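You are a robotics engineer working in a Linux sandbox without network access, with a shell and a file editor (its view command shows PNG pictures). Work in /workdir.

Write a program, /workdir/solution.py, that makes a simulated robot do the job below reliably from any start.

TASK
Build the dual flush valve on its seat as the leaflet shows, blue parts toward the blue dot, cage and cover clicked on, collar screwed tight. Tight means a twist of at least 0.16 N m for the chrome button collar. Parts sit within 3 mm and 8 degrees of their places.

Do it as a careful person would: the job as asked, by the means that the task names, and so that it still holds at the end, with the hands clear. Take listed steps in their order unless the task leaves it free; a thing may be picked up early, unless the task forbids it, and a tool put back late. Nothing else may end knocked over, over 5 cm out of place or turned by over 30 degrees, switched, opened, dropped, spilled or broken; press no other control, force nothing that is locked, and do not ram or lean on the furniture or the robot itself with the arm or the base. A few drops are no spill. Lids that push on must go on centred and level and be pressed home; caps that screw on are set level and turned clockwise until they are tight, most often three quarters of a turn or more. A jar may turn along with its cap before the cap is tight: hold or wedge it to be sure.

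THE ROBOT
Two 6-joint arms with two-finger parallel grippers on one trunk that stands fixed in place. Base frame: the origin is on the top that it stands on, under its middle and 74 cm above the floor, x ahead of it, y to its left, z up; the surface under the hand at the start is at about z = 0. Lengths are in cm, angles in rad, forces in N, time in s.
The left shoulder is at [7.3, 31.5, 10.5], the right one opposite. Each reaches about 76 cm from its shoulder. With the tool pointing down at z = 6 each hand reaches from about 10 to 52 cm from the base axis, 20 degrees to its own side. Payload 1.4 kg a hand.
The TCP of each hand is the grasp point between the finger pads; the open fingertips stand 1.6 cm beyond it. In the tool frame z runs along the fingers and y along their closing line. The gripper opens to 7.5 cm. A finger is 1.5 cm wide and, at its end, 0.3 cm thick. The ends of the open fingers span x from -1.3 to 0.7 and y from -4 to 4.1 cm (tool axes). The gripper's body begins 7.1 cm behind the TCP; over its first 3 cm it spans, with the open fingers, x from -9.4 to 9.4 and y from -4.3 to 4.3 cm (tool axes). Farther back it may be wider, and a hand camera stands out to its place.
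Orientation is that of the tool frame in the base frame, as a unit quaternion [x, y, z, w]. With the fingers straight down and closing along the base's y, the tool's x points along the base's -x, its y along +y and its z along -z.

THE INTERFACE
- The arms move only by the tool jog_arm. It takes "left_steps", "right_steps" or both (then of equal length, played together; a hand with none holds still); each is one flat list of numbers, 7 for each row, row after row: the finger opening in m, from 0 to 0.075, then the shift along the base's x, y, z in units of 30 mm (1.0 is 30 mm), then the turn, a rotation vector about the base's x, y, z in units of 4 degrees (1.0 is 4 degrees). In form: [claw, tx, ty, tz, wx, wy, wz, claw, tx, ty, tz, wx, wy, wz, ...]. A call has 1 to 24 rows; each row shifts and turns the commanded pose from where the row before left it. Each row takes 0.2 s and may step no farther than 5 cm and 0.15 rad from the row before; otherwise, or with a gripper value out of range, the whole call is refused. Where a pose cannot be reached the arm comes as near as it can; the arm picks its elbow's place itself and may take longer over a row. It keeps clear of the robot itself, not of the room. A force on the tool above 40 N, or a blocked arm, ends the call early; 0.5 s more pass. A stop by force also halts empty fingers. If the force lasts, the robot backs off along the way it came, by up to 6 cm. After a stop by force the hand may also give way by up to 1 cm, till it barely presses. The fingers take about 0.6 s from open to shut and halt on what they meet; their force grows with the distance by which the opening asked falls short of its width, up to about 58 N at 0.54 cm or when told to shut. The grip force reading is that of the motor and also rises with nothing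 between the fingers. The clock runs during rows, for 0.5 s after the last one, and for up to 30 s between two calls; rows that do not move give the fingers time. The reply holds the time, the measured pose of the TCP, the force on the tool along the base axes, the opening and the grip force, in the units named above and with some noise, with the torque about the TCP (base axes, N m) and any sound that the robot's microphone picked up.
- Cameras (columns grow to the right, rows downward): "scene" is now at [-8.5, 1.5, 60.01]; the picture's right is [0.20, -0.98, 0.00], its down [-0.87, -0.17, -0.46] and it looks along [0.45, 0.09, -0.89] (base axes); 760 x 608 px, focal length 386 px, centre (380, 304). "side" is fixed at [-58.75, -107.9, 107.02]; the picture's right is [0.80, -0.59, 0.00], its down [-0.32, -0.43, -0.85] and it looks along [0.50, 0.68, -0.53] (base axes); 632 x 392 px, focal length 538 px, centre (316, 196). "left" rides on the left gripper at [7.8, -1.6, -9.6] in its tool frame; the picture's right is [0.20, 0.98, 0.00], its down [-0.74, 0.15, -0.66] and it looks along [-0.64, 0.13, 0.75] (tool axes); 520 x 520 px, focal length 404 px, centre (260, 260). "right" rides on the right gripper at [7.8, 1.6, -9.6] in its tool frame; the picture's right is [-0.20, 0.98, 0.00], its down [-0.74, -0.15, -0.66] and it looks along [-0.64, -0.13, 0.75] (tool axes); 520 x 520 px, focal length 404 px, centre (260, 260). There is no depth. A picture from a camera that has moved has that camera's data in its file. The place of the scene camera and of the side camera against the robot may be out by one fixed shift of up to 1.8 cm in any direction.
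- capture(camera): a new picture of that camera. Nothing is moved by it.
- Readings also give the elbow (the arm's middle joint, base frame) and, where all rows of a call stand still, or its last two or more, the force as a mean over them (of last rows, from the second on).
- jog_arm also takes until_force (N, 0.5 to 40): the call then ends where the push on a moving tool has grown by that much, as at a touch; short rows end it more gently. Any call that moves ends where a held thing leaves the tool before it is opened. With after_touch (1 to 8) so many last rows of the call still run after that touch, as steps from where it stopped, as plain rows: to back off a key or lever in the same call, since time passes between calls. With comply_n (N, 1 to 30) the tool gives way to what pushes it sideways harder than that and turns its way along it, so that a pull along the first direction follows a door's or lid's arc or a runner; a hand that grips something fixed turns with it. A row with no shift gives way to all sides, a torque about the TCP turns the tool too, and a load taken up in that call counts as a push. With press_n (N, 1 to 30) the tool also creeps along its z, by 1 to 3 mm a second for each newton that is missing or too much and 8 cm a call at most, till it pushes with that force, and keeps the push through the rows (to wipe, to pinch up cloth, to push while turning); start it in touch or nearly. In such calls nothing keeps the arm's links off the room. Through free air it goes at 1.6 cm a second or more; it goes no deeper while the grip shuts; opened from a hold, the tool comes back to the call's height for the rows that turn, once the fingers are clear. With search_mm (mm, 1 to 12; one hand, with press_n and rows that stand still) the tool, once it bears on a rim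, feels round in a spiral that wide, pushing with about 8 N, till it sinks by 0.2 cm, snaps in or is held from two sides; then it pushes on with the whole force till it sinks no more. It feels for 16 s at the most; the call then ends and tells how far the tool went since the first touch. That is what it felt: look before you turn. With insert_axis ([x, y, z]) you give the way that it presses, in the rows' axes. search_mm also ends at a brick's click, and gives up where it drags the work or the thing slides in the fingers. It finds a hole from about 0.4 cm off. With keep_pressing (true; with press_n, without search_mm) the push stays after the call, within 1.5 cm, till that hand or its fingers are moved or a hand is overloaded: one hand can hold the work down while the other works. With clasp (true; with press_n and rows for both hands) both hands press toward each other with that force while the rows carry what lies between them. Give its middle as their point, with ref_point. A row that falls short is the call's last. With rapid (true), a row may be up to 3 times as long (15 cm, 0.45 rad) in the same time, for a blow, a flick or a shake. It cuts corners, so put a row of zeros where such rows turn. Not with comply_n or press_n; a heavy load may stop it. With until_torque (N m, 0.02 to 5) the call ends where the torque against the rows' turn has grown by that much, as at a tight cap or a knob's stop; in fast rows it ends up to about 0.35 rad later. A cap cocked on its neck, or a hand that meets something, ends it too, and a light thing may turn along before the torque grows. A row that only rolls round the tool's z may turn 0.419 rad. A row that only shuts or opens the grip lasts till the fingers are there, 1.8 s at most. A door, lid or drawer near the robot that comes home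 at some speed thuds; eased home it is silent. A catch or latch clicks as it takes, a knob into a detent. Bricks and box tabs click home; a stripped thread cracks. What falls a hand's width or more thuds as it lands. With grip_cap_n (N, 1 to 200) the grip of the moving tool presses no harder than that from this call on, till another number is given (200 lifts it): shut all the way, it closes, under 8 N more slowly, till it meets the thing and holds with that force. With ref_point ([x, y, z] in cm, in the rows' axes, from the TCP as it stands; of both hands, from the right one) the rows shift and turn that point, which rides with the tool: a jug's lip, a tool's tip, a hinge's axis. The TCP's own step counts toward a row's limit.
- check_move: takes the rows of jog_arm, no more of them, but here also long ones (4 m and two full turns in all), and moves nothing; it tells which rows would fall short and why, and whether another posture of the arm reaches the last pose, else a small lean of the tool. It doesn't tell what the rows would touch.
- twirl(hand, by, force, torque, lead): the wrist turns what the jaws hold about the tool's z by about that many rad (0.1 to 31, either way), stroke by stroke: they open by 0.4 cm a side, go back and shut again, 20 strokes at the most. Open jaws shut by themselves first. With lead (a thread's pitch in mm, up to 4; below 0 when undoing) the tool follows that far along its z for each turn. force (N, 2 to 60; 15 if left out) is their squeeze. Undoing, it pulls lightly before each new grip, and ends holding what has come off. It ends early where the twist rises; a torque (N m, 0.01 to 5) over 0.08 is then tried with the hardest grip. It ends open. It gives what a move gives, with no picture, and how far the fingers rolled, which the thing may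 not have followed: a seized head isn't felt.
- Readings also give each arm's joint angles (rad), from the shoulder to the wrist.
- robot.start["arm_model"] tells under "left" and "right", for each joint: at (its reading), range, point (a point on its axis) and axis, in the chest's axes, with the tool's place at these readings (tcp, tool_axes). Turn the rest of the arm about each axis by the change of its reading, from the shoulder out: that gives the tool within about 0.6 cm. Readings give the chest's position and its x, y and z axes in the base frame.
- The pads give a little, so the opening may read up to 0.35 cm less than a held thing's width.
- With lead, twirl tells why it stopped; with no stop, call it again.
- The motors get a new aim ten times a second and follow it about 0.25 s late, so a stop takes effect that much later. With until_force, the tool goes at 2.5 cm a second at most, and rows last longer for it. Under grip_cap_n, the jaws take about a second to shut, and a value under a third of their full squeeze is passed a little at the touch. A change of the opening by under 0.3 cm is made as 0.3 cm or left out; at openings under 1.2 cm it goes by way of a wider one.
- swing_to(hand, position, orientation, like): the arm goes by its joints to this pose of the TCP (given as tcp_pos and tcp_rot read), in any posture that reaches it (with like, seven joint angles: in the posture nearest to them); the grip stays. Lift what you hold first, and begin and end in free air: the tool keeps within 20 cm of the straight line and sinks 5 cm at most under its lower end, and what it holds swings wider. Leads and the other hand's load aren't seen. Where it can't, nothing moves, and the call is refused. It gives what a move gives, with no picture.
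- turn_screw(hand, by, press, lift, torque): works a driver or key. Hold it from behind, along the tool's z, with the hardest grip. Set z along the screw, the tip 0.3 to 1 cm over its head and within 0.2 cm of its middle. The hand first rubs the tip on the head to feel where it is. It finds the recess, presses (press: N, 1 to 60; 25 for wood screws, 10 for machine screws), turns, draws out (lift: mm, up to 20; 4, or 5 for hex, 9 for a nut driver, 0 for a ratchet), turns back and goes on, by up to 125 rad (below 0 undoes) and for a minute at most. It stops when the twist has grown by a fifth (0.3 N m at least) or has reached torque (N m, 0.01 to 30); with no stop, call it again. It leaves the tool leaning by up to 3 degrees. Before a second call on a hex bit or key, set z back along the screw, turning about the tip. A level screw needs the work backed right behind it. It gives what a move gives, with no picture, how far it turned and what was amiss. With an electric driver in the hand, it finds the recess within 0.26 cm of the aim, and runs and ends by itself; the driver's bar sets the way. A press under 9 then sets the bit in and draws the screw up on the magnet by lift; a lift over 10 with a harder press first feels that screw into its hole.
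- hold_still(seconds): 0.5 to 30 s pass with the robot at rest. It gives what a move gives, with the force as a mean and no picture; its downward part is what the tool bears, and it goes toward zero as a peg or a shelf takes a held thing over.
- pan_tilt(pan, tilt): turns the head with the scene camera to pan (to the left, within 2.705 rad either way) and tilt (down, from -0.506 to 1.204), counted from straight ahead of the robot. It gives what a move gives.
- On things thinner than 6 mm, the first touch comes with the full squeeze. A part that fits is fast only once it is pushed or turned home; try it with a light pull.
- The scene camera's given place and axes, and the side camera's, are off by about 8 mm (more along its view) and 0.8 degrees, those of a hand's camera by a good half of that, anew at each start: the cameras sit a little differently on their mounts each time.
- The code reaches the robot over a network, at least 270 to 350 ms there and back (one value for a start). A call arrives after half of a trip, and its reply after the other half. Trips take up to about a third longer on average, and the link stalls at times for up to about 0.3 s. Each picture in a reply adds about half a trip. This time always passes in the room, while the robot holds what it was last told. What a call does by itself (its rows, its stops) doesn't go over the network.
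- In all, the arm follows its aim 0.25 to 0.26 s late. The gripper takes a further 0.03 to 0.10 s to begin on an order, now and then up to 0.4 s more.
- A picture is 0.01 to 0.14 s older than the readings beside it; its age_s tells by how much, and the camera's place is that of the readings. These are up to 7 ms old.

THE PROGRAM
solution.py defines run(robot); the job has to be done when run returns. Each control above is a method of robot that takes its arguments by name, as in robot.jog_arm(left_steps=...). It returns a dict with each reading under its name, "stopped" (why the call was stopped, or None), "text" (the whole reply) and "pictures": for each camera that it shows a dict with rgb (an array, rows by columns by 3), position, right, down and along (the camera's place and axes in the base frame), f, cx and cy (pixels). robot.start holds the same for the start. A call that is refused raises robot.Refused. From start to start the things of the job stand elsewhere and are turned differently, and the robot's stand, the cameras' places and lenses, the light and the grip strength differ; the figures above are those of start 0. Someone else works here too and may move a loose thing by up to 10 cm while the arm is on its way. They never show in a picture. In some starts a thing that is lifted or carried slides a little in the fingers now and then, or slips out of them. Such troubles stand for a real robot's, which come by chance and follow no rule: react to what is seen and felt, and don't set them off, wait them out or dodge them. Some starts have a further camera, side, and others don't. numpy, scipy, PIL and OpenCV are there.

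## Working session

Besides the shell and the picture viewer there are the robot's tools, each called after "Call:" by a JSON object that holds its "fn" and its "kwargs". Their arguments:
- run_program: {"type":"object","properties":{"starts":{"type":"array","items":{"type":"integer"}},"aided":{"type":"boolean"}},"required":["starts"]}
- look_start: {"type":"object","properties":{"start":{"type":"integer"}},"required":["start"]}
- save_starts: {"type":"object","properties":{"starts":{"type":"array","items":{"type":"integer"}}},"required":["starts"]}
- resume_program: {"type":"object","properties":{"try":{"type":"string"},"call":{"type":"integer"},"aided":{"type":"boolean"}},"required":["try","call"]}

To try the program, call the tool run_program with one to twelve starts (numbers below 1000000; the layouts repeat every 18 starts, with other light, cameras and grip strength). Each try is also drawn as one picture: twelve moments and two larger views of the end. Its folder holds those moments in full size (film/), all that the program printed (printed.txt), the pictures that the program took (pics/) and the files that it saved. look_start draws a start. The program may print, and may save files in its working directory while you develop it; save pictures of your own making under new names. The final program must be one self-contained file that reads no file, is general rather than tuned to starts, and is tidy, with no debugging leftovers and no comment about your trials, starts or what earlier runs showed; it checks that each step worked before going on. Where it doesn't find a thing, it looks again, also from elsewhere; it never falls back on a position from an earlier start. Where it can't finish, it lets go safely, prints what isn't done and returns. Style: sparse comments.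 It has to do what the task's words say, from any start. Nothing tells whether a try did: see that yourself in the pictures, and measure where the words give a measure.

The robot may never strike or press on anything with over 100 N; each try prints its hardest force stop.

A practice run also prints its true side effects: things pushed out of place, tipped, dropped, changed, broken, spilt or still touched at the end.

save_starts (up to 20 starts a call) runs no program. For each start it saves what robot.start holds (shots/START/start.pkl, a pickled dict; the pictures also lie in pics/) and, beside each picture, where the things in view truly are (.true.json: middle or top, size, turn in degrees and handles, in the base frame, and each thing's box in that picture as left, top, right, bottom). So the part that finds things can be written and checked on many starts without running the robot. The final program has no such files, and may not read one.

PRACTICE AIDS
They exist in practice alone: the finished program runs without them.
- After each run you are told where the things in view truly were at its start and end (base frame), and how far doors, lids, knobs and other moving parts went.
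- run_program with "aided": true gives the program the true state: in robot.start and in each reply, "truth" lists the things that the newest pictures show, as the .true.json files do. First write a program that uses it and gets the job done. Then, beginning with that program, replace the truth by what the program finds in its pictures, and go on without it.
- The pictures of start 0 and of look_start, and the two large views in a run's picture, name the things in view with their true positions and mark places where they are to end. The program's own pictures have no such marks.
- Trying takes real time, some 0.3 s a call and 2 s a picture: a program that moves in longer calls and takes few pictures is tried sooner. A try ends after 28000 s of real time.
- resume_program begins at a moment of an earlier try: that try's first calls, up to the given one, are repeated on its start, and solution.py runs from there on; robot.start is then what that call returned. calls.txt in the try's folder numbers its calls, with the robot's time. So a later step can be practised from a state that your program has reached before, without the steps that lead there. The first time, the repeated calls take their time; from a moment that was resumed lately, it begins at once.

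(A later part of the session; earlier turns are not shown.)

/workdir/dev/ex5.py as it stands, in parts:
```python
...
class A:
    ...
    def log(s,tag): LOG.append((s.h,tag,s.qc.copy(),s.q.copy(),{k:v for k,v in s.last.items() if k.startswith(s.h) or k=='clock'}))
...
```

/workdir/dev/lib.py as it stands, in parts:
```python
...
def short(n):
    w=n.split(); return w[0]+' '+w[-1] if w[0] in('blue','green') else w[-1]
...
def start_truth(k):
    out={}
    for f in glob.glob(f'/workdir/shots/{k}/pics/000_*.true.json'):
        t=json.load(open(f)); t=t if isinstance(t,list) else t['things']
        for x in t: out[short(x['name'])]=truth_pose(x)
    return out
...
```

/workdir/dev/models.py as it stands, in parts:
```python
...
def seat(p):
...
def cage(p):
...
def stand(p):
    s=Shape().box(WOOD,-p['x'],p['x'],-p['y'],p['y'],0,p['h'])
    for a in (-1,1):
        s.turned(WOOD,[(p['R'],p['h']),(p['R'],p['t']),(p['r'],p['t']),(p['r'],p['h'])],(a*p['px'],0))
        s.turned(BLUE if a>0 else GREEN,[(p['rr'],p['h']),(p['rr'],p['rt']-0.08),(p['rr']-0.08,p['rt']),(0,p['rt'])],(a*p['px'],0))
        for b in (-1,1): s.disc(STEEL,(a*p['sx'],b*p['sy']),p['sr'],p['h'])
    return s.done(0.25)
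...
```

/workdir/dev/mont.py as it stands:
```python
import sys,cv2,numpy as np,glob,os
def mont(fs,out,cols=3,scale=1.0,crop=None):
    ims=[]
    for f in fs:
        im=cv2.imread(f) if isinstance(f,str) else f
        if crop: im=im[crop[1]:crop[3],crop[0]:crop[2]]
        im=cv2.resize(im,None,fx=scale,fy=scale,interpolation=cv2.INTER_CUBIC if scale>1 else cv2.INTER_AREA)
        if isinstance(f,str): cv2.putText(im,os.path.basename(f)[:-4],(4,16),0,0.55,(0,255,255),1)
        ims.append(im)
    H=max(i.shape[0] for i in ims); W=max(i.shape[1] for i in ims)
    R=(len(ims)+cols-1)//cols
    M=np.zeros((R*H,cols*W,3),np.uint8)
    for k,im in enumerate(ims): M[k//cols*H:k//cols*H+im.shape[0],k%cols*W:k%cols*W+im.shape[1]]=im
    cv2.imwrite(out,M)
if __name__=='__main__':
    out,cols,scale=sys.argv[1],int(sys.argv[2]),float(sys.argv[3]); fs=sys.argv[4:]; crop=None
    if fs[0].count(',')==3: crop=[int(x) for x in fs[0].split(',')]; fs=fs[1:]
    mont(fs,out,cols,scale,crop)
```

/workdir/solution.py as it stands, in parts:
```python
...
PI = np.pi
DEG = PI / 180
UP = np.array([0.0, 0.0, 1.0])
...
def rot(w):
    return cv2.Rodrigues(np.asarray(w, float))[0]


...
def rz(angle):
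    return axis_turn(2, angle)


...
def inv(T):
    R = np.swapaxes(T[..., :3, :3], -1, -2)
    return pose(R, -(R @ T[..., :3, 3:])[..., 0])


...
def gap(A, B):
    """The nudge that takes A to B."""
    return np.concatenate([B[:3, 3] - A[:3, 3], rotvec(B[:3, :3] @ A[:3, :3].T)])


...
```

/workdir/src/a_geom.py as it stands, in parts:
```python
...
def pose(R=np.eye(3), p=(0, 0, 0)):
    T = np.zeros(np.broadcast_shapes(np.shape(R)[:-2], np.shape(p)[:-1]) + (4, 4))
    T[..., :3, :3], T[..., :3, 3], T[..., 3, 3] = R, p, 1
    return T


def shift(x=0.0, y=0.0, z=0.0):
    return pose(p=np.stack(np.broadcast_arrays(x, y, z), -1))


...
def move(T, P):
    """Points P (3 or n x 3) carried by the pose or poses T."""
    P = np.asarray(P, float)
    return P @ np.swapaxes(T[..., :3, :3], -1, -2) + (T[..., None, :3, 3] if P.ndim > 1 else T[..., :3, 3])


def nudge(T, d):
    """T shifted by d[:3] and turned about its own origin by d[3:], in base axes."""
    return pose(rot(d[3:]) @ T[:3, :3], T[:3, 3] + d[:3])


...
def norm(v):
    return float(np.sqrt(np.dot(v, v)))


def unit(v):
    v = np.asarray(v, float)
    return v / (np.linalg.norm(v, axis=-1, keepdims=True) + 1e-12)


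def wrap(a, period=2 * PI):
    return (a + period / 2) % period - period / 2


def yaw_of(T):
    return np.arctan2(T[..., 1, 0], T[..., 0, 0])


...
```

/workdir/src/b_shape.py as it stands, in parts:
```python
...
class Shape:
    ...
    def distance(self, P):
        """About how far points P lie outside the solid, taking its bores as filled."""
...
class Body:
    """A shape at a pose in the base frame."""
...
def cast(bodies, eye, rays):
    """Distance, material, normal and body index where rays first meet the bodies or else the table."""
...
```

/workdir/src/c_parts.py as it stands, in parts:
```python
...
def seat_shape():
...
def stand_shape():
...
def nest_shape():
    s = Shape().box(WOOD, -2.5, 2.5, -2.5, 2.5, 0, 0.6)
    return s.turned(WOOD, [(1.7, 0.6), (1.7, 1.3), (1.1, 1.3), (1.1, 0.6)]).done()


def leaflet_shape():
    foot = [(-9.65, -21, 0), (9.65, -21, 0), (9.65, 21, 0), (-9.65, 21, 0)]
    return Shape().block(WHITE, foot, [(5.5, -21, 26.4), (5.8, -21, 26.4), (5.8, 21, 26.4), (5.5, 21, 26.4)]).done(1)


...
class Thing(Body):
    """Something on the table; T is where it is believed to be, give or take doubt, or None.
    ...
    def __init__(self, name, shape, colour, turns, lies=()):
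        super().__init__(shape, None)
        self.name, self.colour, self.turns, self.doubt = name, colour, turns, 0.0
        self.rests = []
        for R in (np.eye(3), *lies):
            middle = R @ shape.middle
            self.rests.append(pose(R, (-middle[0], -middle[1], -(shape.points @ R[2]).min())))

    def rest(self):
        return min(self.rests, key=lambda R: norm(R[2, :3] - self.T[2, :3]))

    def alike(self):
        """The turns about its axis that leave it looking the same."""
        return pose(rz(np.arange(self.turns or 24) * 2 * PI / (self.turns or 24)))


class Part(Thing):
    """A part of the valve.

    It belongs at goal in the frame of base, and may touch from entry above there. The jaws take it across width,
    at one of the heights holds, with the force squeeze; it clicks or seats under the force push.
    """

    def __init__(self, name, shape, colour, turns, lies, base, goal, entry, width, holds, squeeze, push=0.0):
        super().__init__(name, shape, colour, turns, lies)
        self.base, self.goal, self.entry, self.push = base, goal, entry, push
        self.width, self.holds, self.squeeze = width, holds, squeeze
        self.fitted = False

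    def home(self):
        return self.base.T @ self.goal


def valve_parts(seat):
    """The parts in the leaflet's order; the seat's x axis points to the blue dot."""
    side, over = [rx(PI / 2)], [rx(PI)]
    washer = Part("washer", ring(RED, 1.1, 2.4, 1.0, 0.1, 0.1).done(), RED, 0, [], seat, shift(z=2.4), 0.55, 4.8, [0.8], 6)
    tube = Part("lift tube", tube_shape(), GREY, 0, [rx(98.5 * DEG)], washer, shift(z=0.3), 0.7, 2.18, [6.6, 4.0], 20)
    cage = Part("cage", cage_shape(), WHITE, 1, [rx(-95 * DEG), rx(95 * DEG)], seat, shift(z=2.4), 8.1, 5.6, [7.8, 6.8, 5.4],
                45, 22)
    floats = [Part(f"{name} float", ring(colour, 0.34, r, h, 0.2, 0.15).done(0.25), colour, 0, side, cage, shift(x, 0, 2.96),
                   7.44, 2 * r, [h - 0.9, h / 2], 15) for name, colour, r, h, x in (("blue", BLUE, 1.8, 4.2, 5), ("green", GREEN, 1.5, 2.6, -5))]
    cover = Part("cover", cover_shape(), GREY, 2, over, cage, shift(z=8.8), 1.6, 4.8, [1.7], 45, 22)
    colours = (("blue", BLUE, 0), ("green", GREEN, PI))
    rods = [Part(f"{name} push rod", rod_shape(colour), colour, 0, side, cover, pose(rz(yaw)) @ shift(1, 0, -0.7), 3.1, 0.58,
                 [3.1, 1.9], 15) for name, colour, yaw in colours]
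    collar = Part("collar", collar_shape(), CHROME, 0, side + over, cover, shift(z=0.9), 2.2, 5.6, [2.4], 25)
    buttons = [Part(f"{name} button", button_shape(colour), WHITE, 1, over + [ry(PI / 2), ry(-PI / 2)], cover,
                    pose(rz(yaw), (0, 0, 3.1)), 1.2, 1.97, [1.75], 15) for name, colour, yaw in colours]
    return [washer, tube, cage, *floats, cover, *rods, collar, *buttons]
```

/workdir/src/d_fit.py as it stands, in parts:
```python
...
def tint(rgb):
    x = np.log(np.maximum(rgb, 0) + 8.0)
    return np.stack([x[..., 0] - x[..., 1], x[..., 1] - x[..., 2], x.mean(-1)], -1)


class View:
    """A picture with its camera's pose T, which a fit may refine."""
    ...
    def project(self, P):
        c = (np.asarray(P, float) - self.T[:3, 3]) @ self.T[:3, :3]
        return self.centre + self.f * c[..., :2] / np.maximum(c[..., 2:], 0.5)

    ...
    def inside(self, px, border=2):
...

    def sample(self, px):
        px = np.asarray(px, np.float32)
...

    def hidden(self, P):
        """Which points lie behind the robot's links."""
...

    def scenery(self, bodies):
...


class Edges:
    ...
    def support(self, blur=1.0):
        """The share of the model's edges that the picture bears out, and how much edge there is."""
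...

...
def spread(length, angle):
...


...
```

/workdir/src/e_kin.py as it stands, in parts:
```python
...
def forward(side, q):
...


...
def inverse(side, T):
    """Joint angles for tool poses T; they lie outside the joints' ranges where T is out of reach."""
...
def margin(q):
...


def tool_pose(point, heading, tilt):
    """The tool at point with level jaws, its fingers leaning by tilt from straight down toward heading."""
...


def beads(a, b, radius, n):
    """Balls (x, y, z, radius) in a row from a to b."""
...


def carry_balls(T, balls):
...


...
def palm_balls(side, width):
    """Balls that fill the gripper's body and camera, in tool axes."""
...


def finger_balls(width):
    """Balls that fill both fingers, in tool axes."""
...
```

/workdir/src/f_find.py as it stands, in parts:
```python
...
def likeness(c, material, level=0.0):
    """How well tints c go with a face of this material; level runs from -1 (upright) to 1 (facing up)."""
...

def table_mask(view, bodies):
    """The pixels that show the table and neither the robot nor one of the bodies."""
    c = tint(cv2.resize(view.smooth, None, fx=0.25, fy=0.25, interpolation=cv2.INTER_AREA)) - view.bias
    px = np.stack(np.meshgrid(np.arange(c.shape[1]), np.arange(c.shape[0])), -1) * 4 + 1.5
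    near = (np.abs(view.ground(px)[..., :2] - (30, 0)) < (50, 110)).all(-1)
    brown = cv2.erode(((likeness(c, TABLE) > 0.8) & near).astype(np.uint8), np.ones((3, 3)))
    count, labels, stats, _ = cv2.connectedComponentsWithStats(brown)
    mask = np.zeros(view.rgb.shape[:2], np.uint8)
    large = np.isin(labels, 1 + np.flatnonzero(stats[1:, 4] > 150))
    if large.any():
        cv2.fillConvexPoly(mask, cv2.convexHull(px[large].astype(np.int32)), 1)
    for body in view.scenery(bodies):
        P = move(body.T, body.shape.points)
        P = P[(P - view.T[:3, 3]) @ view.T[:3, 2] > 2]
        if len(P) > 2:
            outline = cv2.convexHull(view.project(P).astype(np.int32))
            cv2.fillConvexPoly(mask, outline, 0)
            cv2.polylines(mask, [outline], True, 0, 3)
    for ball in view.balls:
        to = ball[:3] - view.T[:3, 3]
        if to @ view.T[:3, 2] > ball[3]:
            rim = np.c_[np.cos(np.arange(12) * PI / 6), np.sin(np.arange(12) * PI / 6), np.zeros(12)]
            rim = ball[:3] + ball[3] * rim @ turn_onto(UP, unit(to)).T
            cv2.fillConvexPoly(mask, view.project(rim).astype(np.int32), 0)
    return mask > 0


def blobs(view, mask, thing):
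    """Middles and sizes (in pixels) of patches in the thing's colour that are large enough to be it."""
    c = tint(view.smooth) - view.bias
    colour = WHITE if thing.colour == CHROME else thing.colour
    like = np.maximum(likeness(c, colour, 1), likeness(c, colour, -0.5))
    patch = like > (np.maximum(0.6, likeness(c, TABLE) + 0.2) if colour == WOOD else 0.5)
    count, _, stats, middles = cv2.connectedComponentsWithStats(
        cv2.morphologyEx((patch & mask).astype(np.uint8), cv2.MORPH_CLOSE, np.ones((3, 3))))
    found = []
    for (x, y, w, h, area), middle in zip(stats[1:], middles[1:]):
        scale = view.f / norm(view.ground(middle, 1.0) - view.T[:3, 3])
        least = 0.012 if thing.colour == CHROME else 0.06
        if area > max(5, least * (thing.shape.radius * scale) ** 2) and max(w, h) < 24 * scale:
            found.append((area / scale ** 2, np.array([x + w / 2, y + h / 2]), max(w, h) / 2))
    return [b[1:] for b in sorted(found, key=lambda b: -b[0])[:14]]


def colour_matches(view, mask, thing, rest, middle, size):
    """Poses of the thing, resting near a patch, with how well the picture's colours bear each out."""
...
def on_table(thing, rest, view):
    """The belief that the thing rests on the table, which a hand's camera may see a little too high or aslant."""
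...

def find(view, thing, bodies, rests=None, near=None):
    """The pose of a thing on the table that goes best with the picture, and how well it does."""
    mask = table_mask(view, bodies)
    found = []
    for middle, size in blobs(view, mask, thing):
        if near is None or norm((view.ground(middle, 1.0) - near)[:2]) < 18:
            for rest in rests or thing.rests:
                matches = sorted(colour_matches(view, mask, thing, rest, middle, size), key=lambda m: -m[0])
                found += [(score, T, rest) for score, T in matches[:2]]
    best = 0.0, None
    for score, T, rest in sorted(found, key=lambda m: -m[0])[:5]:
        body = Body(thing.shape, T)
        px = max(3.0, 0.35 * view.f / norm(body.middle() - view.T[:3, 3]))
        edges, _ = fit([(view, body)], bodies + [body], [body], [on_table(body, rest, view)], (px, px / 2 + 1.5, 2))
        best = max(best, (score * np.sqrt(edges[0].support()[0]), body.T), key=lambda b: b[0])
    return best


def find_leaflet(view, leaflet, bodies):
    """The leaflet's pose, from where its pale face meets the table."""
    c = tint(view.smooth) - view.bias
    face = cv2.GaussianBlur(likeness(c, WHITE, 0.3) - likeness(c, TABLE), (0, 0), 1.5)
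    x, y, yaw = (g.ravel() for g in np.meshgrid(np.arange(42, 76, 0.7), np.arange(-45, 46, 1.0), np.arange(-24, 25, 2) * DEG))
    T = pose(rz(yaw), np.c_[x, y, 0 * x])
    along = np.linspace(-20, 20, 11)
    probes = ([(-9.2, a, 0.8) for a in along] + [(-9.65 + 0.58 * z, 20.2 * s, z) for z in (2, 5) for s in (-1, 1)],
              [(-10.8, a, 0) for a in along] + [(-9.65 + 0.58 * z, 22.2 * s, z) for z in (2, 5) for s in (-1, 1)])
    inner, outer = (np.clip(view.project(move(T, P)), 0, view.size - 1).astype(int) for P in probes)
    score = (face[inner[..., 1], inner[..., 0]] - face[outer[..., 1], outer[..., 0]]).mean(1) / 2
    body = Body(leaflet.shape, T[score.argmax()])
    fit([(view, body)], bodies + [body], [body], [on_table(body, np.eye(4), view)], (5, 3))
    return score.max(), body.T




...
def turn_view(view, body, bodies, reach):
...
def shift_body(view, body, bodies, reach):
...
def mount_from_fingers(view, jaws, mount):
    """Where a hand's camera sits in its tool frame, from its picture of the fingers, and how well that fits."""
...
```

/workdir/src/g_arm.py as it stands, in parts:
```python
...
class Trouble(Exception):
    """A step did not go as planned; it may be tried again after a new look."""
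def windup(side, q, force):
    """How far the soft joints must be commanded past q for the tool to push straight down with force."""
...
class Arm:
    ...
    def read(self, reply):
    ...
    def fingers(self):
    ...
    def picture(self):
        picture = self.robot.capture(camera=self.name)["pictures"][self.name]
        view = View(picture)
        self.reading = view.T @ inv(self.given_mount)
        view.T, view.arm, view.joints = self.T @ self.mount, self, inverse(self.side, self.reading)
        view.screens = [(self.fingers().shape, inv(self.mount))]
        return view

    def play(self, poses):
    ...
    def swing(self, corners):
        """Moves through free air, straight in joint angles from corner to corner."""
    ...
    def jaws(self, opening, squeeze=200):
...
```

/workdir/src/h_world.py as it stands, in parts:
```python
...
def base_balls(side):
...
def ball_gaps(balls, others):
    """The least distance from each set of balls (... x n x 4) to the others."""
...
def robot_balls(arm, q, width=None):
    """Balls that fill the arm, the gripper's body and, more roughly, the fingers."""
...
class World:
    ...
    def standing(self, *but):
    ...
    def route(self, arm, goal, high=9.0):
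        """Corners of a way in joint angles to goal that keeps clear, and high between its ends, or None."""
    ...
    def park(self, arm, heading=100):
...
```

View /workdir/v/a.png

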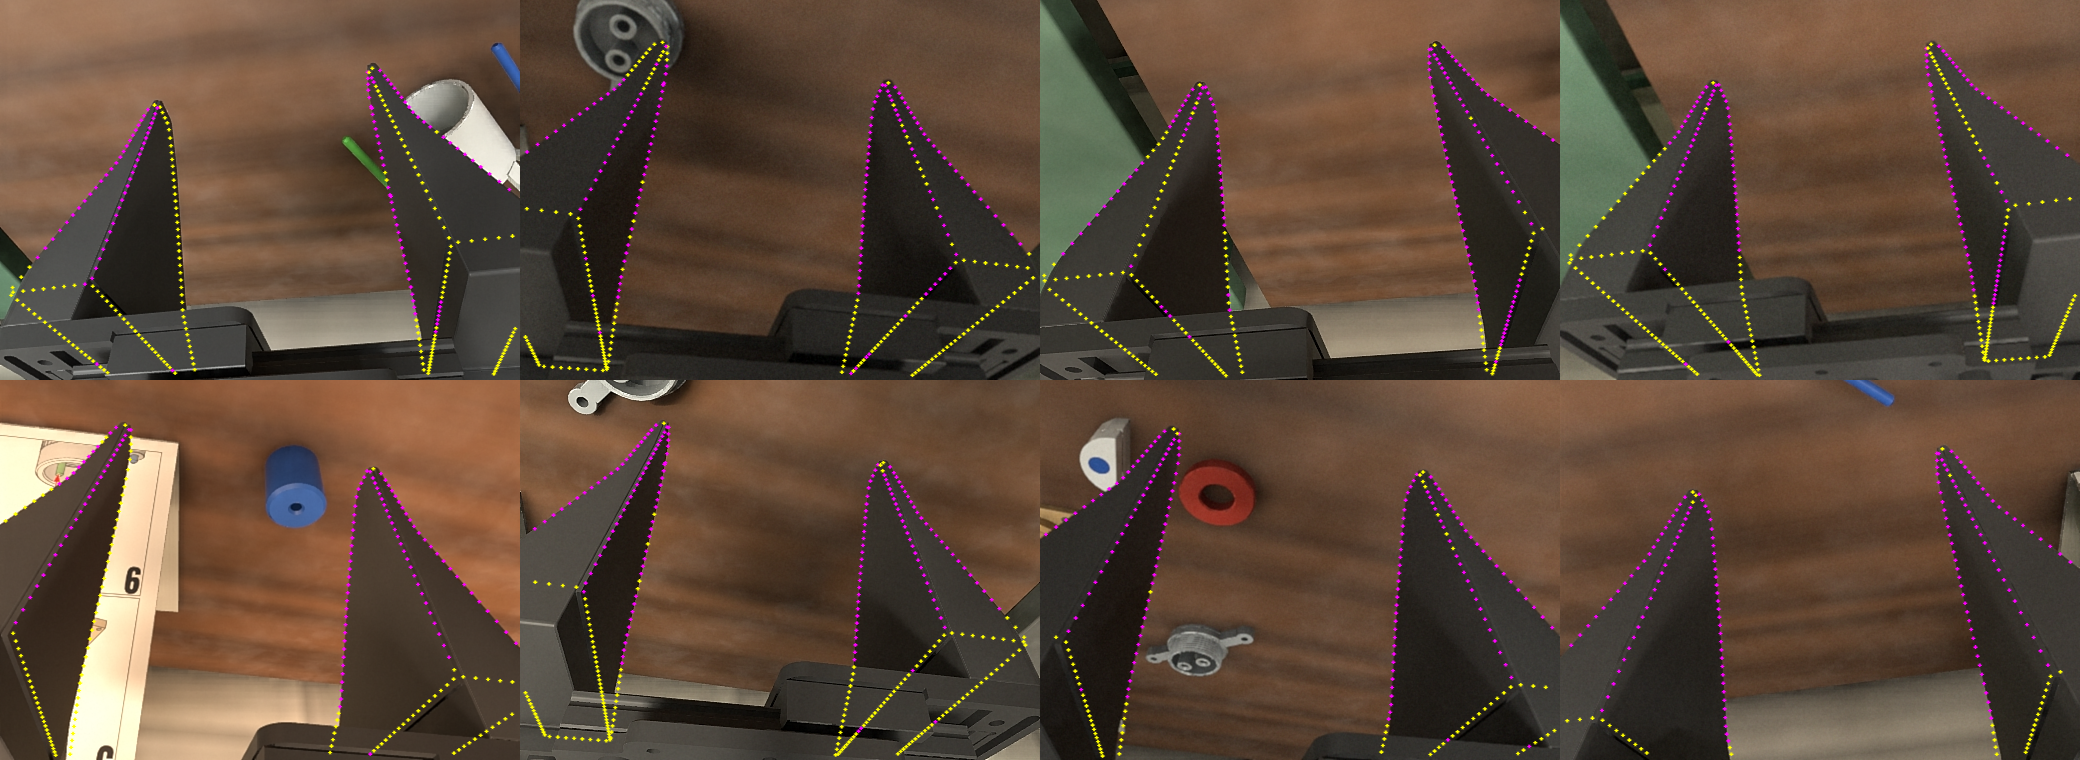

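```bash
cd /workdir && python3 - <<'EOF'
p='src/f_find.py'; s=open(p).read()
i=s.index("def table_mask"); j=s.index("def blobs")
s=s[:i]+'''def table_mask(view, bodies):
    """The pixels that show the table and neither the robot nor one of the bodies."""
    c = tint(cv2.resize(view.smooth, None, fx=0.25, fy=0.25, interpolation=cv2.INTER_AREA)) - view.bias
    px = np.stack(np.meshgrid(np.arange(c.shape[1]), np.arange(c.shape[0])), -1) * 4 + 1.5
    ground = view.ground(px)
    near = (np.abs(ground[..., :2] - (30, 0)) < (50, 110)).all(-1)
    brown = cv2.erode(((likeness(c, TABLE) > 0.8) & near).astype(np.uint8), np.ones((3, 3)))
    _, labels, stats, _ = cv2.connectedComponentsWithStats(brown)
    large = np.isin(labels, 1 + np.flatnonzero(stats[1:, 4] > 150))
    mask = np.zeros(c.shape[:2], np.uint8) if view.arm is None else near.astype(np.uint8)
    if large.any():
        cv2.fillConvexPoly(mask, cv2.convexHull(np.argwhere(large)[:, ::-1].astype(np.int32)), 1)
    taken = cast(view.scenery(bodies), view.T[:3, 3], view.rays(px.reshape(-1, 2)))[3] >= 0
    taken = (taken | view.hidden(ground.reshape(-1, 3))).reshape(mask.shape) | (px[..., 1] > view.size[1])
    mask[cv2.dilate(taken.astype(np.uint8), cv2.getStructuringElement(cv2.MORPH_CROSS, (3, 3))) > 0] = 0
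    return cv2.resize(mask, view.rgb.shape[1::-1], interpolation=cv2.INTER_NEAREST) > 0


'''+s[j:]
i=s.index("def find(view"); j=s.index("def find_leaflet")
s=s[:i]+'''def find(view, thing, bodies, near=None):
    """Poses on the table where the picture may show the thing, each after its score, the best first."""
    mask = table_mask(view, bodies)
    matches, found = [], []
    for middle, size in blobs(view, mask, thing):
        if near is None or norm((view.ground(middle, 1.0) - near)[:2]) < 16:
            for rest in thing.rests:
                usual = 1.0 if rest is thing.usual else 0.85
                best = sorted(colour_matches(view, mask, thing, rest, middle, size), key=lambda m: -m[0])[:2]
                matches += [(score * usual, T, rest) for score, T in best]
    for score, T, rest in sorted(matches, key=lambda m: -m[0])[:7]:
        body = Body(thing.shape, T)
        px = max(3.0, 0.45 * view.f / norm(body.middle() - view.T[:3, 3]))
        edges, _ = fit([(view, body)], bodies + [body], [body], [on_table(body, rest, view)], (px, px / 2 + 1.5, 2))
        found.append((score * np.sqrt(edges[0].support()[0]), body.T))
    return sorted(found, key=lambda m: -m[0])


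def colour_support(view, body, bodies):
    """How well the picture's colours go with the body, and the share of the body that is in sight."""
    corners = view.project(move(body.T, body.shape.points))
    px = np.stack(np.meshgrid(*np.linspace(corners.min(0), corners.max(0), 36).T), -1).reshape(-1, 2)
    eye, rays = view.T[:3, 3], view.rays(px)
    dist, material, normal, owner = cast([body], eye, rays)
    seen = (owner == 0) & view.inside(px) & ~view.hidden(eye + rays * dist[:, None])
    seen &= cast(view.scenery([b for b in bodies if b is not body]), eye, rays)[0] > dist - 0.05
    if seen.sum() < 5:
        return 0.0, 0.0
    c = tint(view.sample(px)) - view.bias
    scores, weights = [], []
    for k in np.unique(material[seen]):
        face = c[seen & (material == k)]
        scores.append(np.max([likeness(face, k, level) for level in (-2, -1, 0, 1)], 0).mean())
        weights.append(np.sqrt(len(face)) * (2.5 if k in (BLUE, GREEN) else 1))
    return float(np.exp(np.average(np.log(0.1 + 0.9 * np.array(scores)), weights=weights))), seen.sum() / (owner == 0).sum()


def track(view, shape, T, bodies, give, reach):
    """The pose near T, within about give, that fits the picture best, after its score."""
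    body = Body(shape, T)
    bodies = bodies + [body]
    tie = Tie(body, give)
    shift_body(view, body, bodies, reach)
    edges, _ = fit([(view, body)], bodies, [body], [tie], (min(reach, 9), 5, 2.5))
    return 0.9 * colour_support(view, body, bodies)[0] * np.sqrt(edges[0].support()[0]), body.T


'''+s[j:]
open(p,'w').write(s)

p='src/c_parts.py'; s=open(p).read()
s=s.replace('''    def rest(self):
        return min(self.rests, key=lambda R: norm(R[2, :3] - self.T[2, :3]))

''','''        self.usual, self.not_at = self.rests[0], []

''').replace('''-(shape.points @ R[2]).min())))

        self.usual''','''-(shape.points @ R[2]).min())))
        self.usual''')
s=s.replace('''        return pose(rz(np.arange(self.turns or 24) * 2 * PI / (self.turns or 24)))
''','''        return pose(rz(np.arange(self.turns or 24) * 2 * PI / (self.turns or 24)))

    def spun_like(self, T, like):
        """T turned about the thing's axis, as far as that leaves it looking the same, to be nearest to like."""
        M = T[:3, :3].T @ like[:3, :3]
        angle = np.arctan2(M[1, 0] - M[0, 1], M[0, 0] + M[1, 1])
        return T @ pose(rz(angle - (wrap(angle, 2 * PI / self.turns) if self.turns else 0)))

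    def at_rest(self, T):
        """The pose in which it comes to rest if it is let go at T."""
        poses = T @ self.alike()
        _, i, k = min((norm(P[2, :3] - R[2, :3]), i, k) for i, P in enumerate(poses) for k, R in enumerate(self.rests))
        M = poses[i, :3, :3] @ self.rests[k][:3, :3].T
        yaw = np.arctan2(M[1, 0] - M[0, 1], M[0, 0] + M[1, 1])
        return pose(rz(yaw), move(T, self.shape.middle) * [1, 1, 0]) @ self.rests[k]
''')
s=s.replace('''    floats = [Part(''','''    cage.usual = cage.rests[1]
    floats = [Part(''')
open(p,'w').write(s)
p='src/g_arm.py'; s=open(p).read()
s=s.replace('''        view.screens = [(self.fingers().shape, inv(self.mount))]
''','''        view.screens = [(self.fingers().shape, inv(self.mount))]
        view.size[1] *= 0.82
''')
open(p,'w').write(s)
EOF
cat > src/i_look.py <<'EOF'
# ---------------------------------------------------------------- looking

class Lookout(World):
    """Finds things with the head's camera and measures them with the hands' cameras."""

    def __init__(self, robot):
        self.leaflet = Thing("leaflet", leaflet_shape(), WHITE, 1)
        self.seat = Thing("seat", seat_shape(), WOOD, 1)
        self.stand = Thing("rod stand", stand_shape(), WOOD, 2)
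        self.parts = valve_parts(self.seat)
        self.loose = [self.stand, Thing("nest", nest_shape(), WOOD, 4)] + self.parts
        super().__init__(robot, [self.leaflet, self.seat] + self.loose)
        self.head_error = None

    def built(self, *but):
        return [self.seat] + [part for part in self.parts if part.fitted and part not in but]

    def head_view(self, pan):
        self.robot.pan_tilt(pan=float(pan), tilt=1.03)
        view = View(self.robot.capture(camera="scene")["pictures"]["scene"])
        view.balls = np.vstack([POST[:-5]] + [np.vstack([robot_balls(a, a.q), base_balls(a.side)]) for a in self.arms])
        view.balls[:, 3] += 0.8
        if self.head_error is not None:
            given, bodies = view.T, self.standing()
            tie = Tie(view, spread(1.2, 0.8))
            view.T = nudge(given, self.head_error)
            turn_view(view, self.seat, bodies, 18)
            share, amount = fit([(view, self.seat)], bodies, [view], [tie], (4, 3, 2))[0][0].support()
            if share > 0.4 and amount > 30:
                self.head_error = gap(given, view.T)
            view.T = nudge(given, self.head_error)
        return view

    def hand_view(self, arm):
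        view, other = arm.picture(), self.other(arm)
        view.balls = np.vstack([robot_balls(other, other.q)[:-16], POST, base_balls(-1), base_balls(1)])
        view.screens.append((other.fingers().shape, inv(view.T) @ other.T))
        return view

    def viewpoints(self, arm, point, distances, tilts, above=80):
        """Joint angles and camera poses that show point above the fingers, with room to spare."""
        radial = np.arctan2(point[1] + 30 * arm.side, point[0] - 6)
        d, heading, tilt = (g.ravel() for g in np.meshgrid(distances, np.arange(-105, 106, 15) * DEG, np.array(tilts) * DEG))
        T = tool_pose((0, 0, 0), radial + heading, tilt)
        in_tool = move(arm.mount, np.outer(d, unit([0, -above, 404])))
        T[:, :3, 3] = point - (T[:, :3, :3] @ in_tool[..., None])[..., 0]
        q = inverse(arm.side, T)
        k = np.flatnonzero((margin(q) > 0.15) & (T[:, 2, 3] > 10.5))
        k = k[self.room(arm, q[k], 7.5) > 1.5] if len(k) else k
        return q[k], T[k] @ arm.mount

    def views_around(self, near):
        """Ever more thorough looks over the table: from the head with the arms out of the way, then from the hands."""
        ahead = np.arctan2(near[1], near[0] + 14)
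        for heading, pans in ((100, (ahead, ahead + 0.6, ahead - 0.6)), (140, (0.6, -0.6)), (20, (0.9, -0.9))):
            for arm in self.arms:
                self.park(arm, heading)
            for pan in pans:
                yield self.head_view(pan)
        spots = [np.array([x, y, 0.0]) for x in (10, 27, 44) for y in range(-60, 61, 20)]
        for spot in sorted([near * [1, 1, 0]] + spots, key=lambda p: norm(p - near)):
            arm = self.arms[int(spot[1] < 0)]
            q, _ = self.viewpoints(arm, spot, (26, 32), (-10, 0, 10, 20))
            if len(q):
                self.go(arm, q[np.abs(q[:, 4:] - (PI / 2, 0)).sum(1).argmin()])
                yield self.hand_view(arm)

    def candidates(self, view, thing, bodies, near=None):
        found = find(view, thing, bodies, near)
        if "rod" in thing.name and thing is not self.stand and self.stand.T is not None:
            give = spread((0.1, 0.1, 0.03), (4, 4, 1))
            found += [track(view, thing.shape, self.stand.T @ shift(x, 0, 0.6), bodies, give, 3) for x in (-2.1, 2.1)]
        return sorted(found, key=lambda m: -m[0])

    def search(self, things, near, looks=40):
        """Looks for things whose places are not known, till each is found or there is nowhere left to look from."""
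        found, scores = [], {}
        for count, view in enumerate(self.views_around(near), 1):
            for thing in things:
                if scores.get(thing, 0) < 0.55:
                    bodies = [t for t in self.standing(thing) if scores.get(t, 1) > 0.42]
                    found += [(score, thing, T) for score, T in self.candidates(view, thing, bodies) if score > 0.25
                              and all(norm(move(T, thing.shape.middle) - p) > 2 for p in thing.not_at)]
                    scores = self.assign(things, found)
            worst = min(scores.get(thing, 0) for thing in things)
            if worst > (0.55 if count < 3 else 0.42 if count < 5 else 0.3) or count >= looks:
                break

    def assign(self, things, found):
        """Gives each thing its best place that no better match has taken."""
        scores, taken = {}, []
        for thing in things:
            thing.T = None
        for score, thing, T in sorted(found, key=lambda m: -m[0]):
            middle = move(T, thing.shape.middle)
            if thing.T is None and all(norm(middle - p) > 0.5 * (r + thing.shape.radius) or t is self.stand for t, p, r in taken):
                thing.T, thing.doubt, scores[thing] = T, 0.5, score
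                taken.append((thing, middle, thing.shape.radius))
        return scores

    def survey(self):
        view = View(self.robot.start["pictures"]["scene"])
        self.leaflet.T, self.leaflet.doubt = find_leaflet(view, self.leaflet, [])[1], 1.5
        ahead = self.leaflet.T[:3, 3] - [28, 0, 0]
        self.search([self.seat], ahead)
        if self.seat.T is None:
            raise Trouble("the seat was not found")
        self.calibrate()
        self.seat.doubt, self.head_error = 0.0, np.zeros(6)
        for arm in self.arms:
            self.park(arm)
        score, T = find_leaflet(self.head_view(np.arctan2(ahead[1], 70)), self.leaflet, [self.seat])
        if score > 0.4:
            self.leaflet.T, self.leaflet.doubt = T, 0.7
        self.search(self.loose, self.seat.T[:3, 3], looks=7)

    def calibrate(self):
        """Finds where the hands' cameras sit, the joints' zero errors and the seat's place, from pictures of the seat."""
        shots, mounts = [], {}
        for arm in self.arms:
            arm.jaws(7.5)
            q, _ = self.viewpoints(arm, self.seat.T[:3, 3] + UP, (23, 28, 34), (-10, 0, 10, 20, 30))
            chosen = [q[np.abs(q - np.median(q, 0)).sum(1).argmin()]]
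            for _ in range(4):
                chosen.append(q[np.linalg.norm((q[:, None] - chosen) * [2, 1.5, 1.5, 1, 1.5, 0.7], axis=2).min(1).argmax()])
            views, fits = [], []
            for goal in sorted(chosen, key=lambda c: c[0]):
                self.go(arm, goal)
                views.append(self.hand_view(arm))
                fits.append(gap(arm.given_mount, mount_from_fingers(views[-1], arm.fingers().shape, arm.given_mount)[0]))
            mounts[arm] = nudge(arm.given_mount, np.median(fits, 0))
            shots += views
            self.park(arm)

        def model(x):
            for arm, own in zip(self.arms, x[3:].reshape(2, 9)):
                arm.zero_error, arm.mount = own[:6], pose(rot(own[6:])) @ mounts[arm]
            self.seat.T = pose(rz(x[2]), (x[0], x[1], 0))
            for view in shots:
                view.T = forward(view.arm.side, view.joints + view.arm.zero_error) @ view.arm.mount

        def misfit(x):
            model(x)
            misses = [gap(self.seat.T, view.T @ seen) / spread(0.1, 0.25) for view, seen in sightings]
            return np.concatenate(misses + [x[3:] / np.tile([0.025, 0.025, 0.025, 0.03, 0.03, 0.06, 0.01, 0.01, 0.01], 2)])

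        x = np.r_[self.seat.T[:2, 3], yaw_of(self.seat.T), np.zeros(18)]
        for rough in (True, False):
            model(x)
            sightings = []
            for view in shots:
                view.screens[0] = (view.screens[0][0], inv(view.arm.mount))
                guesses = [self.seat.T] + [T for _, T in find(view, self.seat, [], self.seat.T[:3, 3])[:rough]]
                best = 0.4, None
                for T in guesses:
                    body = Body(self.seat.shape, T)
                    shift_body(view, body, [body], 40 if rough else 12)
                    edges, _ = fit([(view, body)], [body], [body], [Tie(body, spread(2, 4))], (14, 10, 6, 4, 2.5)[2 - 2 * rough:])
                    best = max(best, (edges[0].support()[0], body.T), key=lambda b: b[0])
                if best[1] is not None:
                    sightings.append((view, inv(view.T) @ best[1]))
            if any(sum(view.arm is arm for view, _ in sightings) < 2 for arm in self.arms):
                raise Trouble("the hands' cameras did not make out the seat")
            x = least_squares(misfit, x, loss="soft_l1", f_scale=2.0, x_scale=np.r_[1, 1, np.full(19, 0.02)]).x
        before = [arm.target for arm in self.arms]
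        model(x)
        for arm in self.arms:
            arm.target = arm.q
        note("calibrated", x=x, misfit=misfit(x), shots=shots, sightings=sightings)

    def inspect(self, arm, part):
        """Measures a loose part from close by; it loses its place if it is not to be seen."""
        view, near = self.hand_view(arm), part.middle()
        if norm((near - self.stand.middle())[:2]) < 4 if self.stand.T is not None else False:
            score, T = track(view, self.stand.shape, self.stand.T, self.standing(self.stand), spread((1, 1, 0.4), (1, 1, 4)), 30)
            if score > 0.3:
                for thing in self.standing(self.stand):
                    if norm((thing.middle() - self.stand.middle())[:2]) < 3:
                        thing.T, thing.doubt = T @ inv(self.stand.T) @ thing.T, 0.1
                self.stand.T, self.stand.doubt = T, 0.05
        bodies = self.standing(part)
        found = self.candidates(view, part, bodies, near)
        if not found or found[0][0] < 0.45:
            found.append(track(view, part.shape, part.T, bodies, spread((0.6, 0.6, 0.4), 3), 25))
        score, T = max(found, key=lambda m: m[0])
        note("inspect", part=part, score=score, T=T, view=view, bodies=bodies)
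        if score < 0.33:
            part.T = None
            part.not_at.append(near)
            part.last_seen = near
            raise Trouble(f"the {part.name} is not where it was seen")
        part.T, part.doubt = part.spun_like(T, part.T), 0.1

    def watch(self, worker, point, sweep):
        """Brings the other arm's camera to look at point from the side, clear of the worker's joint angles sweep."""
        arm = self.other(worker)
        q, cameras = self.viewpoints(arm, point, (22, 25, 28, 32, 37), (5, 15, 25, 35), above=50)
        taken = robot_balls(worker, sweep).reshape(-1, 4)
        sights = unit(point - cameras[:, :3, 3])
        own = unit(point - (worker.T @ worker.mount)[:3, 3])
        cost = (3 * (sights @ own) ** 2 + 4 * (sights[:, 2] + 0.45) ** 2 + 0.3 * np.abs(q - arm.target).max(1)
                + np.linalg.norm(point - cameras[:, :3, 3], axis=1) / 12)
        for k in np.argsort(cost)[:120]:
            line = beads(cameras[k, :3, 3], point - 3 * sights[k], 1.0, 12)
            if ball_gaps(robot_balls(arm, q[k], 7.5), taken) > 4.5 and ball_gaps(line, robot_balls(worker, worker.q)[:-16]) > 0.5:
                way = self.route(arm, q[k])
                if way is not None:
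                    arm.swing(way)
                    return [arm]
        if ball_gaps(robot_balls(arm, arm.q), taken) < 4.5:
            self.park(arm)
        return []

    def valve_views(self, arms, part):
        """New pictures, with the cameras' poses fitted to what is built of the valve."""
        views = [self.hand_view(arm) for arm in arms]
        built, bodies = self.built(part), self.standing(part) + [part]
        ties = [Tie(view, spread(0.3, 0.4)) for view in views]
        for view, tie in zip(views, ties):
            fit([(view, thing) for thing in built], bodies, [view], [tie], (8, 4))
        return views, ties, built, bodies

    def sight_held(self, arm, watchers):
        """Measures how the arm holds its part; gives the shift from the valve's frame to the frame the arm moves in."""
        part = arm.held
        part.T = arm.T @ arm.grip
        views, ties, built, bodies = self.valve_views([arm] + watchers, part)
        part.T = views[0].T @ inv(arm.mount) @ arm.grip
        ties.append(Tie(part, spread((0.4, 0.15, 0.4), (1.5, 6, 1.5)), base=views[0], handle=inv(arm.grip)))
        shift_body(views[0], part, bodies, 16)
        fit([(views[0], part)], bodies, [part], ties[-1:], (8, 5))
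        edges, _ = fit([(view, thing) for view in views for thing in built + [part]], bodies, views + [part], ties, (5, 3, 2))
        tool = views[0].T @ inv(arm.mount)
        note("held", part=part, edges=edges, views=views, moved=gap(arm.grip, inv(tool) @ part.T), local=gap(tool, arm.T))
        arm.grip = inv(tool) @ part.T
        return arm.T @ inv(tool)

    def sight_placed(self, arms, part):
        """Measures where a part that was let go sits on the valve."""
        views, ties, built, bodies = self.valve_views(arms, part)
        ties.append(Tie(part, spread(0.3, 3)))
        edges, _ = fit([(view, thing) for view in views for thing in built + [part]], bodies, views + [part], ties, (8, 5, 3, 2))
        note("placed", part=part, edges=edges, views=views)
        return arms[0].T @ inv(views[0].T @ inv(arms[0].mount))
EOF
cat > src/j_plan.py <<'EOF'
# ---------------------------------------------------------------- planning grasps

LOOK, HOVER, REGRASP = 6.0, 0.7, 5.0
HEIGHTS = np.array([0, 0.15, 0.3, 0.6, 0.9, 1.3, 1.8, 2.5, 3.5, 5, 7])


def opening_for(part):
    return min(part.width + (1.3 if part.name == "cage" else 2.2), 7.5)


@lru_cache(maxsize=None)
def grasps(part):
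    """Tool poses in the part's frame, what speaks against each, and in which of its rests each can be taken."""
    headings = [0] if part.turns == 0 else [-90, 90] if "button" in part.name else range(0, 360, 15)
    tilts = np.r_[-175:-30:10, -30:40:5, 45:185:10] * DEG
    heading, tilt, hold, depth = (g.ravel() for g in np.meshgrid(np.array(headings) * DEG, tilts, part.holds, (0.4, 1.0)))
    G = tool_pose(np.c_[0 * hold + part.shape.middle[0], 0 * hold, hold], heading, tilt)
    G = G @ shift(-0.05 - 0.3 * np.sin(2 * tilt) * (depth < 0.5), 0, depth - 1.6)
    cost = 0.4 * (depth < 0.5) + 0.25 * np.array([part.holds.index(h) for h in hold])
    usable = np.zeros((len(part.rests), len(G)), bool)
    hand = np.vstack([finger_balls(part.width + 0.7), palm_balls(1, part.width), palm_balls(-1, part.width)])
    for i, rest in enumerate(part.rests):
        for spin in part.alike()[::6] if part.turns == 0 else [np.eye(4)]:
            T = rest @ spin @ G
            balls = carry_balls(T, hand)
            usable[i] |= (np.abs(T[:, 2, 1]) < 0.05) & (T[:, 2, 2] < -0.45) & ((balls[..., 2] - balls[..., 3]).min(1) > 0.1)
    k = np.flatnonzero(usable.any(0))
    for width, back in ((part.width + 0.7, 0), (opening_for(part), 1), (opening_for(part), 2.5)):
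        balls = carry_balls(G[k] @ shift(z=-back), np.vstack([finger_balls(width), palm_balls(1, width)]))
        room = part.shape.distance(balls[..., :3].reshape(-1, 3)).reshape(len(k), -1) - balls[..., 3]
        k = k[room.min(1) > 0.05]
    return G[k], cost[k], usable[:, k]


def strain(q):
    """What speaks against working at joint angles q; infinite where a joint is too near its end."""
    m = margin(q)
    return np.where(m > 0.11, 4 * np.maximum(0.3 - m, 0) + 0.5 * (q[..., 4] - PI / 2) ** 2 + 0.05 * q[..., 5] ** 2, np.inf)


class Planner(Lookout):
    """Chooses the hand and the grasp for a part, and where to set it down in between if no single grasp will do."""

    def table_costs(self, arm, part, poses, G, exact):
        """For each pose of the part (n) and grasp (m), the cost of taking it or setting it down, and the best spin."""
        spins = part.alike()
        T = poses[:, None, None] @ spins[None, :, None] @ G
        cost = np.full(T.shape[:3], np.inf)
        k = np.nonzero((np.abs(T[..., 2, 1]) < 0.12) & (T[..., 2, 2] < -0.43))
        T = T[k]
        q = inverse(arm.side, np.array([T, T @ shift(z=-LOOK), shift(z=3) @ T, T @ shift(z=-2.5)][:4 if exact else 2]))
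        c = strain(q).max(0) + (np.arccos(-T[:, 2, 2].clip(-1, 1)) / 0.8) ** 2
        ok = np.flatnonzero(c < np.inf)
        if exact and len(ok):
            room = np.min([self.room(arm, step[ok], opening_for(part), [part]) for step in q], 0)
            c[ok] += np.where(room > 0.08, 2 * np.maximum(0.6 - room, 0), np.inf)
        cost[k] = c
        return cost.min(1), spins[cost.argmin(1)]

    def goal_costs(self, arm, part, G):
        """For each grasp, the cost of fitting the part, its best spin, and the height at which to let it go."""
        spins = part.alike()
        T = (part.home() @ spins[:, None] @ G).reshape(-1, 4, 4)
        heights = np.r_[HEIGHTS[HEIGHTS < part.entry], part.entry + HOVER]
        q = inverse(arm.side, shift(z=np.r_[heights, max(heights[-1], 2.5)])[:, None] @ T)
        lean = np.arccos(-T[:, 2, 2].clip(-1, 1))
        cost = strain(q).max(0) + ((lean - 0.15) / 0.42) ** 2 + 3 * np.maximum(T[:, 2, 0], 0)
        cost[(lean > 0.95) | (margin(q[0] + windup(arm.side, q[0], part.push * 1.3)) < 0.08)] = np.inf
        release = np.zeros(len(T))
        ok = np.flatnonzero(cost < np.inf)
        if len(ok):
            room = np.array([self.room(arm, step[ok], part.width + 0.7, [part]) for step in q[:-1]])
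            room = np.minimum.accumulate(room[::-1])[::-1]
            allowed = (room > 0.1) & (heights <= (0 if part.push else part.entry - 0.25))[:, None]
            penalty = np.where(allowed, 2 * np.maximum(0.4 - room, 0) + 4 * heights[:, None] / (part.entry + 0.5), np.inf)
            cost[ok] += penalty.min(0)
            release[ok] = heights[penalty.argmin(0)]
        cost, release = cost.reshape(len(spins), -1), release.reshape(len(spins), -1)
        best = cost.argmin(0)
        return cost.min(0), spins[best], release[best, np.arange(len(G))]

    def free_spots(self, part, count):
        """Places on the table with room around them, spread out."""
        x, y = (g.ravel() for g in np.meshgrid(np.arange(12, 47, 2.0), np.arange(-46, 47, 2.0)))
        spots = np.c_[x, y + self.seat.T[1, 3], 0 * x]
        room = np.linalg.norm(spots[:, None, :2] - [(0, 0), (6, 30), (6, -30)], axis=2).min(1) - 12
        for thing in self.standing(part):
            room = np.minimum(room, thing.shape.distance(move(inv(thing.T), spots + 0.3 * UP)) - 5 * (thing is self.leaflet))
        room[np.linalg.norm(spots[:, None, :2] - [(6, 30), (6, -30)], axis=2).min(1) > 47] = 0
        chosen = []
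        while len(chosen) < count and room.max() > part.shape.radius + 1:
            chosen.append(spots[np.minimum(room, part.shape.radius + 8).argmax()])
            room[np.linalg.norm(spots - chosen[-1], axis=1) < 9] = 0
        return chosen

    def stops(self, part, count=14):
        """Poses on the table at which the part may be set down, with the index of each one's rest."""
        poses = [(pose(rz(yaw), spot) @ rest, i) for spot in self.free_spots(part, count) for i, rest in enumerate(part.rests)
                 for yaw in (np.arange(24) * 15 * DEG if part.turns or i else [0])]
        return np.array([T for T, _ in poses]).reshape(-1, 4, 4), np.array([i for _, i in poses], int)

    def plan(self, part):
        """The next move: arm, the part's pose now, grasp, the pose to carry it to, and the release height if that is home."""
        G, own, usable = grasps(part)
        takes, spins = (np.array(a)[:, 0] for a in zip(*(self.table_costs(arm, part, part.T[None], G, True) for arm in self.arms)))
        homes, home_spins, releases = (np.array(a) for a in zip(*(self.goal_costs(arm, part, G) for arm in self.arms)))
        takes = takes + own + self.dislike(part, spins, G)
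        a, g = np.unravel_index((takes + homes).argmin(), takes.shape)
        direct = self.arms[a], part.T @ spins[a, g], G[g], part.goal @ home_spins[a, g], releases[a, g]
        if takes[a, g] + homes[a, g] < takes.min() + homes.min() + REGRASP:
            note("plan", part=part, cost=(takes[a, g], homes[a, g]), G=G[g], arm=self.arms[a], release=releases[a, g])
            return direct
        poses, rests = self.stops(part)
        stop = np.full((len(poses), 2, len(G)), np.inf, np.float32)
        stop_spins = {}

        def weigh(rows, exact):
            k = np.flatnonzero(usable[rests[rows[0]]])
            for i, arm in enumerate(self.arms):
                stop[rows[:, None], i, k], spin = self.table_costs(arm, part, poses[rows], G[k], exact)
                if exact:
                    stop_spins[rows[0], i] = dict(zip(k, spin[0]))

        for rest in np.unique(rests):
            for rows in np.array_split(np.flatnonzero(rests == rest), 14):
                if len(rows):
                    weigh(rows, False)
        for _ in range(40 if len(poses) else 0):
            onward = homes
            for _ in range(3):
                from_stop = (stop + own + onward).min((1, 2)) + REGRASP
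                onward = np.minimum(homes, (stop + from_stop[:, None, None]).min(0))
            a, g = np.unravel_index((takes + onward).argmin(), takes.shape)
            if takes[a, g] + onward[a, g] == np.inf:
                break
            chain_of, holding = [], (a, g)
            while onward[holding] < homes[holding] and len(chain_of) < 4:
                chain_of.append((stop[(slice(None), *holding)] + from_stop).argmin())
                holding = np.unravel_index((stop[chain_of[-1]] + own + onward).argmin(), takes.shape)
            if not chain_of:
                return direct
            unsure = [p for p in chain_of if (p, 0) not in stop_spins]
            if not unsure:
                note("plan", part=part, cost=(takes[a, g], onward[a, g]), G=G[g], arm=self.arms[a], chain=poses[chain_of])
                return self.arms[a], part.T @ spins[a, g], G[g], poses[chain_of[0]] @ stop_spins[chain_of[0], a][g], None
            weigh(np.array(unsure[:1]), True)
        if (takes + homes).min() < np.inf:
            return direct
        raise Trouble(f"no grasp brings the {part.name} to its place")

    def dislike(self, part, spins, G):
        """A cost for grasps like those that have failed on this part."""
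        R = (part.T @ spins @ G)[..., :3, :3]
        cost = np.zeros(R.shape[:2])
        for arm, failed in part.failed:
            a = self.arms.index(arm)
            cost[a] += 3 * np.exp(-((R[a] - failed[:3, :3]) ** 2).sum((1, 2)) / 0.3)
        return cost
EOF
sed -i 's/^        self.fitted = False$/        self.fitted, self.failed, self.last_seen = False, [], None/' src/c_parts.py
cat >> dev/lib.py <<'EOF'
def note(tag,**k): pass
EOF
cd dev && cat > t19.py <<'EOF'
from lib import *
import lib
class R:
    def __init__(s,st): s.start=st
def world(k):
    st=pickle.load(open(f'../shots/{k}/start.pkl','rb')); w=Planner(R(st)); v=View(st['pictures']['scene']); tr=start_truth(k)
    w.leaflet.T=find_leaflet(v,w.leaflet,[])[1]; w.leaflet.doubt=0.7
    for t in [w.seat]+w.loose[:2]:
        t.T=find(v,t,w.standing())[0][1]
    for p in w.parts:
        n=short(p.name)
        if 'rod' in n:
            sg=np.sign(w.stand.T[1,0])*(1 if 'blue' in n else -1); p.T=w.stand.T@shift(2.1*sg,0,0.6)
        else: p.T=p.at_rest(tr[n]); p.doubt=0.5
    return w
def show(tag,**k):
    if tag=='plan':
        G=k['G']; print(f"{k['part'].name[:1]+k['part'].name[-3:]}:{k['arm'].name[0]} {k['cost'][0]:.1f}+{k['cost'][1]:.1f} t{np.arctan2(-G[2,0],-G[2,2])/DEG:.0f}",end='')
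        print(f" r{k['release']}" if 'release' in k else f" via{len(k['chain'])}",end=' | ')
lib.note=show
if __name__=='__main__':
  for k in map(int,sys.argv[1:]):
    w=world(k); t0=time.time(); print(k,w.seat.T[:2,3].round(),end=' ')
    if k==int(sys.argv[1]): print([len(grasps(p)[0]) for p in w.parts])
    for p in w.parts:
        try:
            for i in range(6):
                arm,T,G,dest,rel=w.plan(p)
                if rel is not None: break
                p.T=dest
        except Trouble as e: print('TROUBLE',e,end=' | ')
        p.T=p.home(); p.fitted=True; p.doubt=0
    print('%.0fs'%(time.time()-t0))
EOF
time python3 t19.py 0 1 2 3
```

```text
0 [26. 17.] [16, 128, 1918, 136, 136, 384, 67, 67, 77, 64, 64]
wher:l 0.8+1.2 t-0 r0.15 | lube:l 0.0+0.0 t10 r0.0 | cage:l 1.2+7.4 t-45 via1 | cage:l 0.5+0.4 t20 r0.0 | boat:l 0.4+1.1 t15 r0.0 | goat:l 0.2+0.1 t15 r0.0 | cver:l 0.6+0.1 t15 r0.0 | brod:l 0.6+1.3 t20 r0.9 | grod:l 0.6+1.2 t20 r0.9 | clar:l 0.8+1.2 t35 r0.0 | bton:l 0.0+7.0 t-5 via1 | bton:l 0.5+1.5 t15 r0.15 | TROUBLE no grasp brings the green button to its place | 8s
1 [34. -8.] wher:l 1.1+1.6 t15 r0.3 | lube:r 0.1+0.0 t10 r0.0 | cage:r 0.2+14.0 t115 via2 | cage:l 1.0+7.8 t-55 via1 | cage:r 0.2+0.4 t20 r0.0 | boat:r 0.2+0.4 t20 r0.0 | goat:r 0.3+0.8 t20 r0.0 | cver:r 0.5+0.2 t15 r0.0 | brod:r 0.6+1.2 t20 r0.9 | grod:r 0.6+1.2 t20 r0.9 | clar:r 0.2+0.2 t20 r0.0 | bton:l 2.0+3.3 t45 r0.15 | TROUBLE no grasp brings the green button to its place | 11s
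2 [34. -3.] wher:r 0.9+1.2 t5 r0.15 | lube:l 0.1+0.1 t15 r0.0 | cage:r 0.0+14.3 t95 via2 | cage:r 1.1+8.0 t-55 via1 | cage:r 0.4+0.5 t25 r0.0 | boat:l 0.3+0.7 t25 r0.0 | goat:r 0.2+0.7 t20 r0.0 | cver:l 0.6+0.4 t20 r0.0 | brod:r 0.6+1.4 t20 r0.9 | grod:r 0.6+1.3 t20 r0.9 | clar:r 0.2+0.2 t20 r0.0 | bton:r 0.8+1.9 t25 r0.15 | TROUBLE no grasp brings the green button to its place | 10s
3 [32. -9.] wher:l 0.8+1.9 t-0 r0.15 | lube:l 0.2+0.2 t20 r0.0 | cage:r 1.1+7.8 t-55 via1 | cage:r 0.4+0.4 t20 r0.0 | boat:r 0.2+0.3 t20 r0.0 | goat:r 0.3+0.7 t20 r0.0 | cver:l 0.7+0.5 t25 r0.0 | brod:r 0.6+1.2 t20 r0.9 | grod:r 0.6+1.2 t20 r0.9 | clar:r 0.2+0.2 t20 r0.0 | bton:r 0.6+1.6 t20 r0.15 | TROUBLE no grasp brings the green button to its place | 9s
real	0m43.453s
user	0m42.614s
sys	0m0.703s
```

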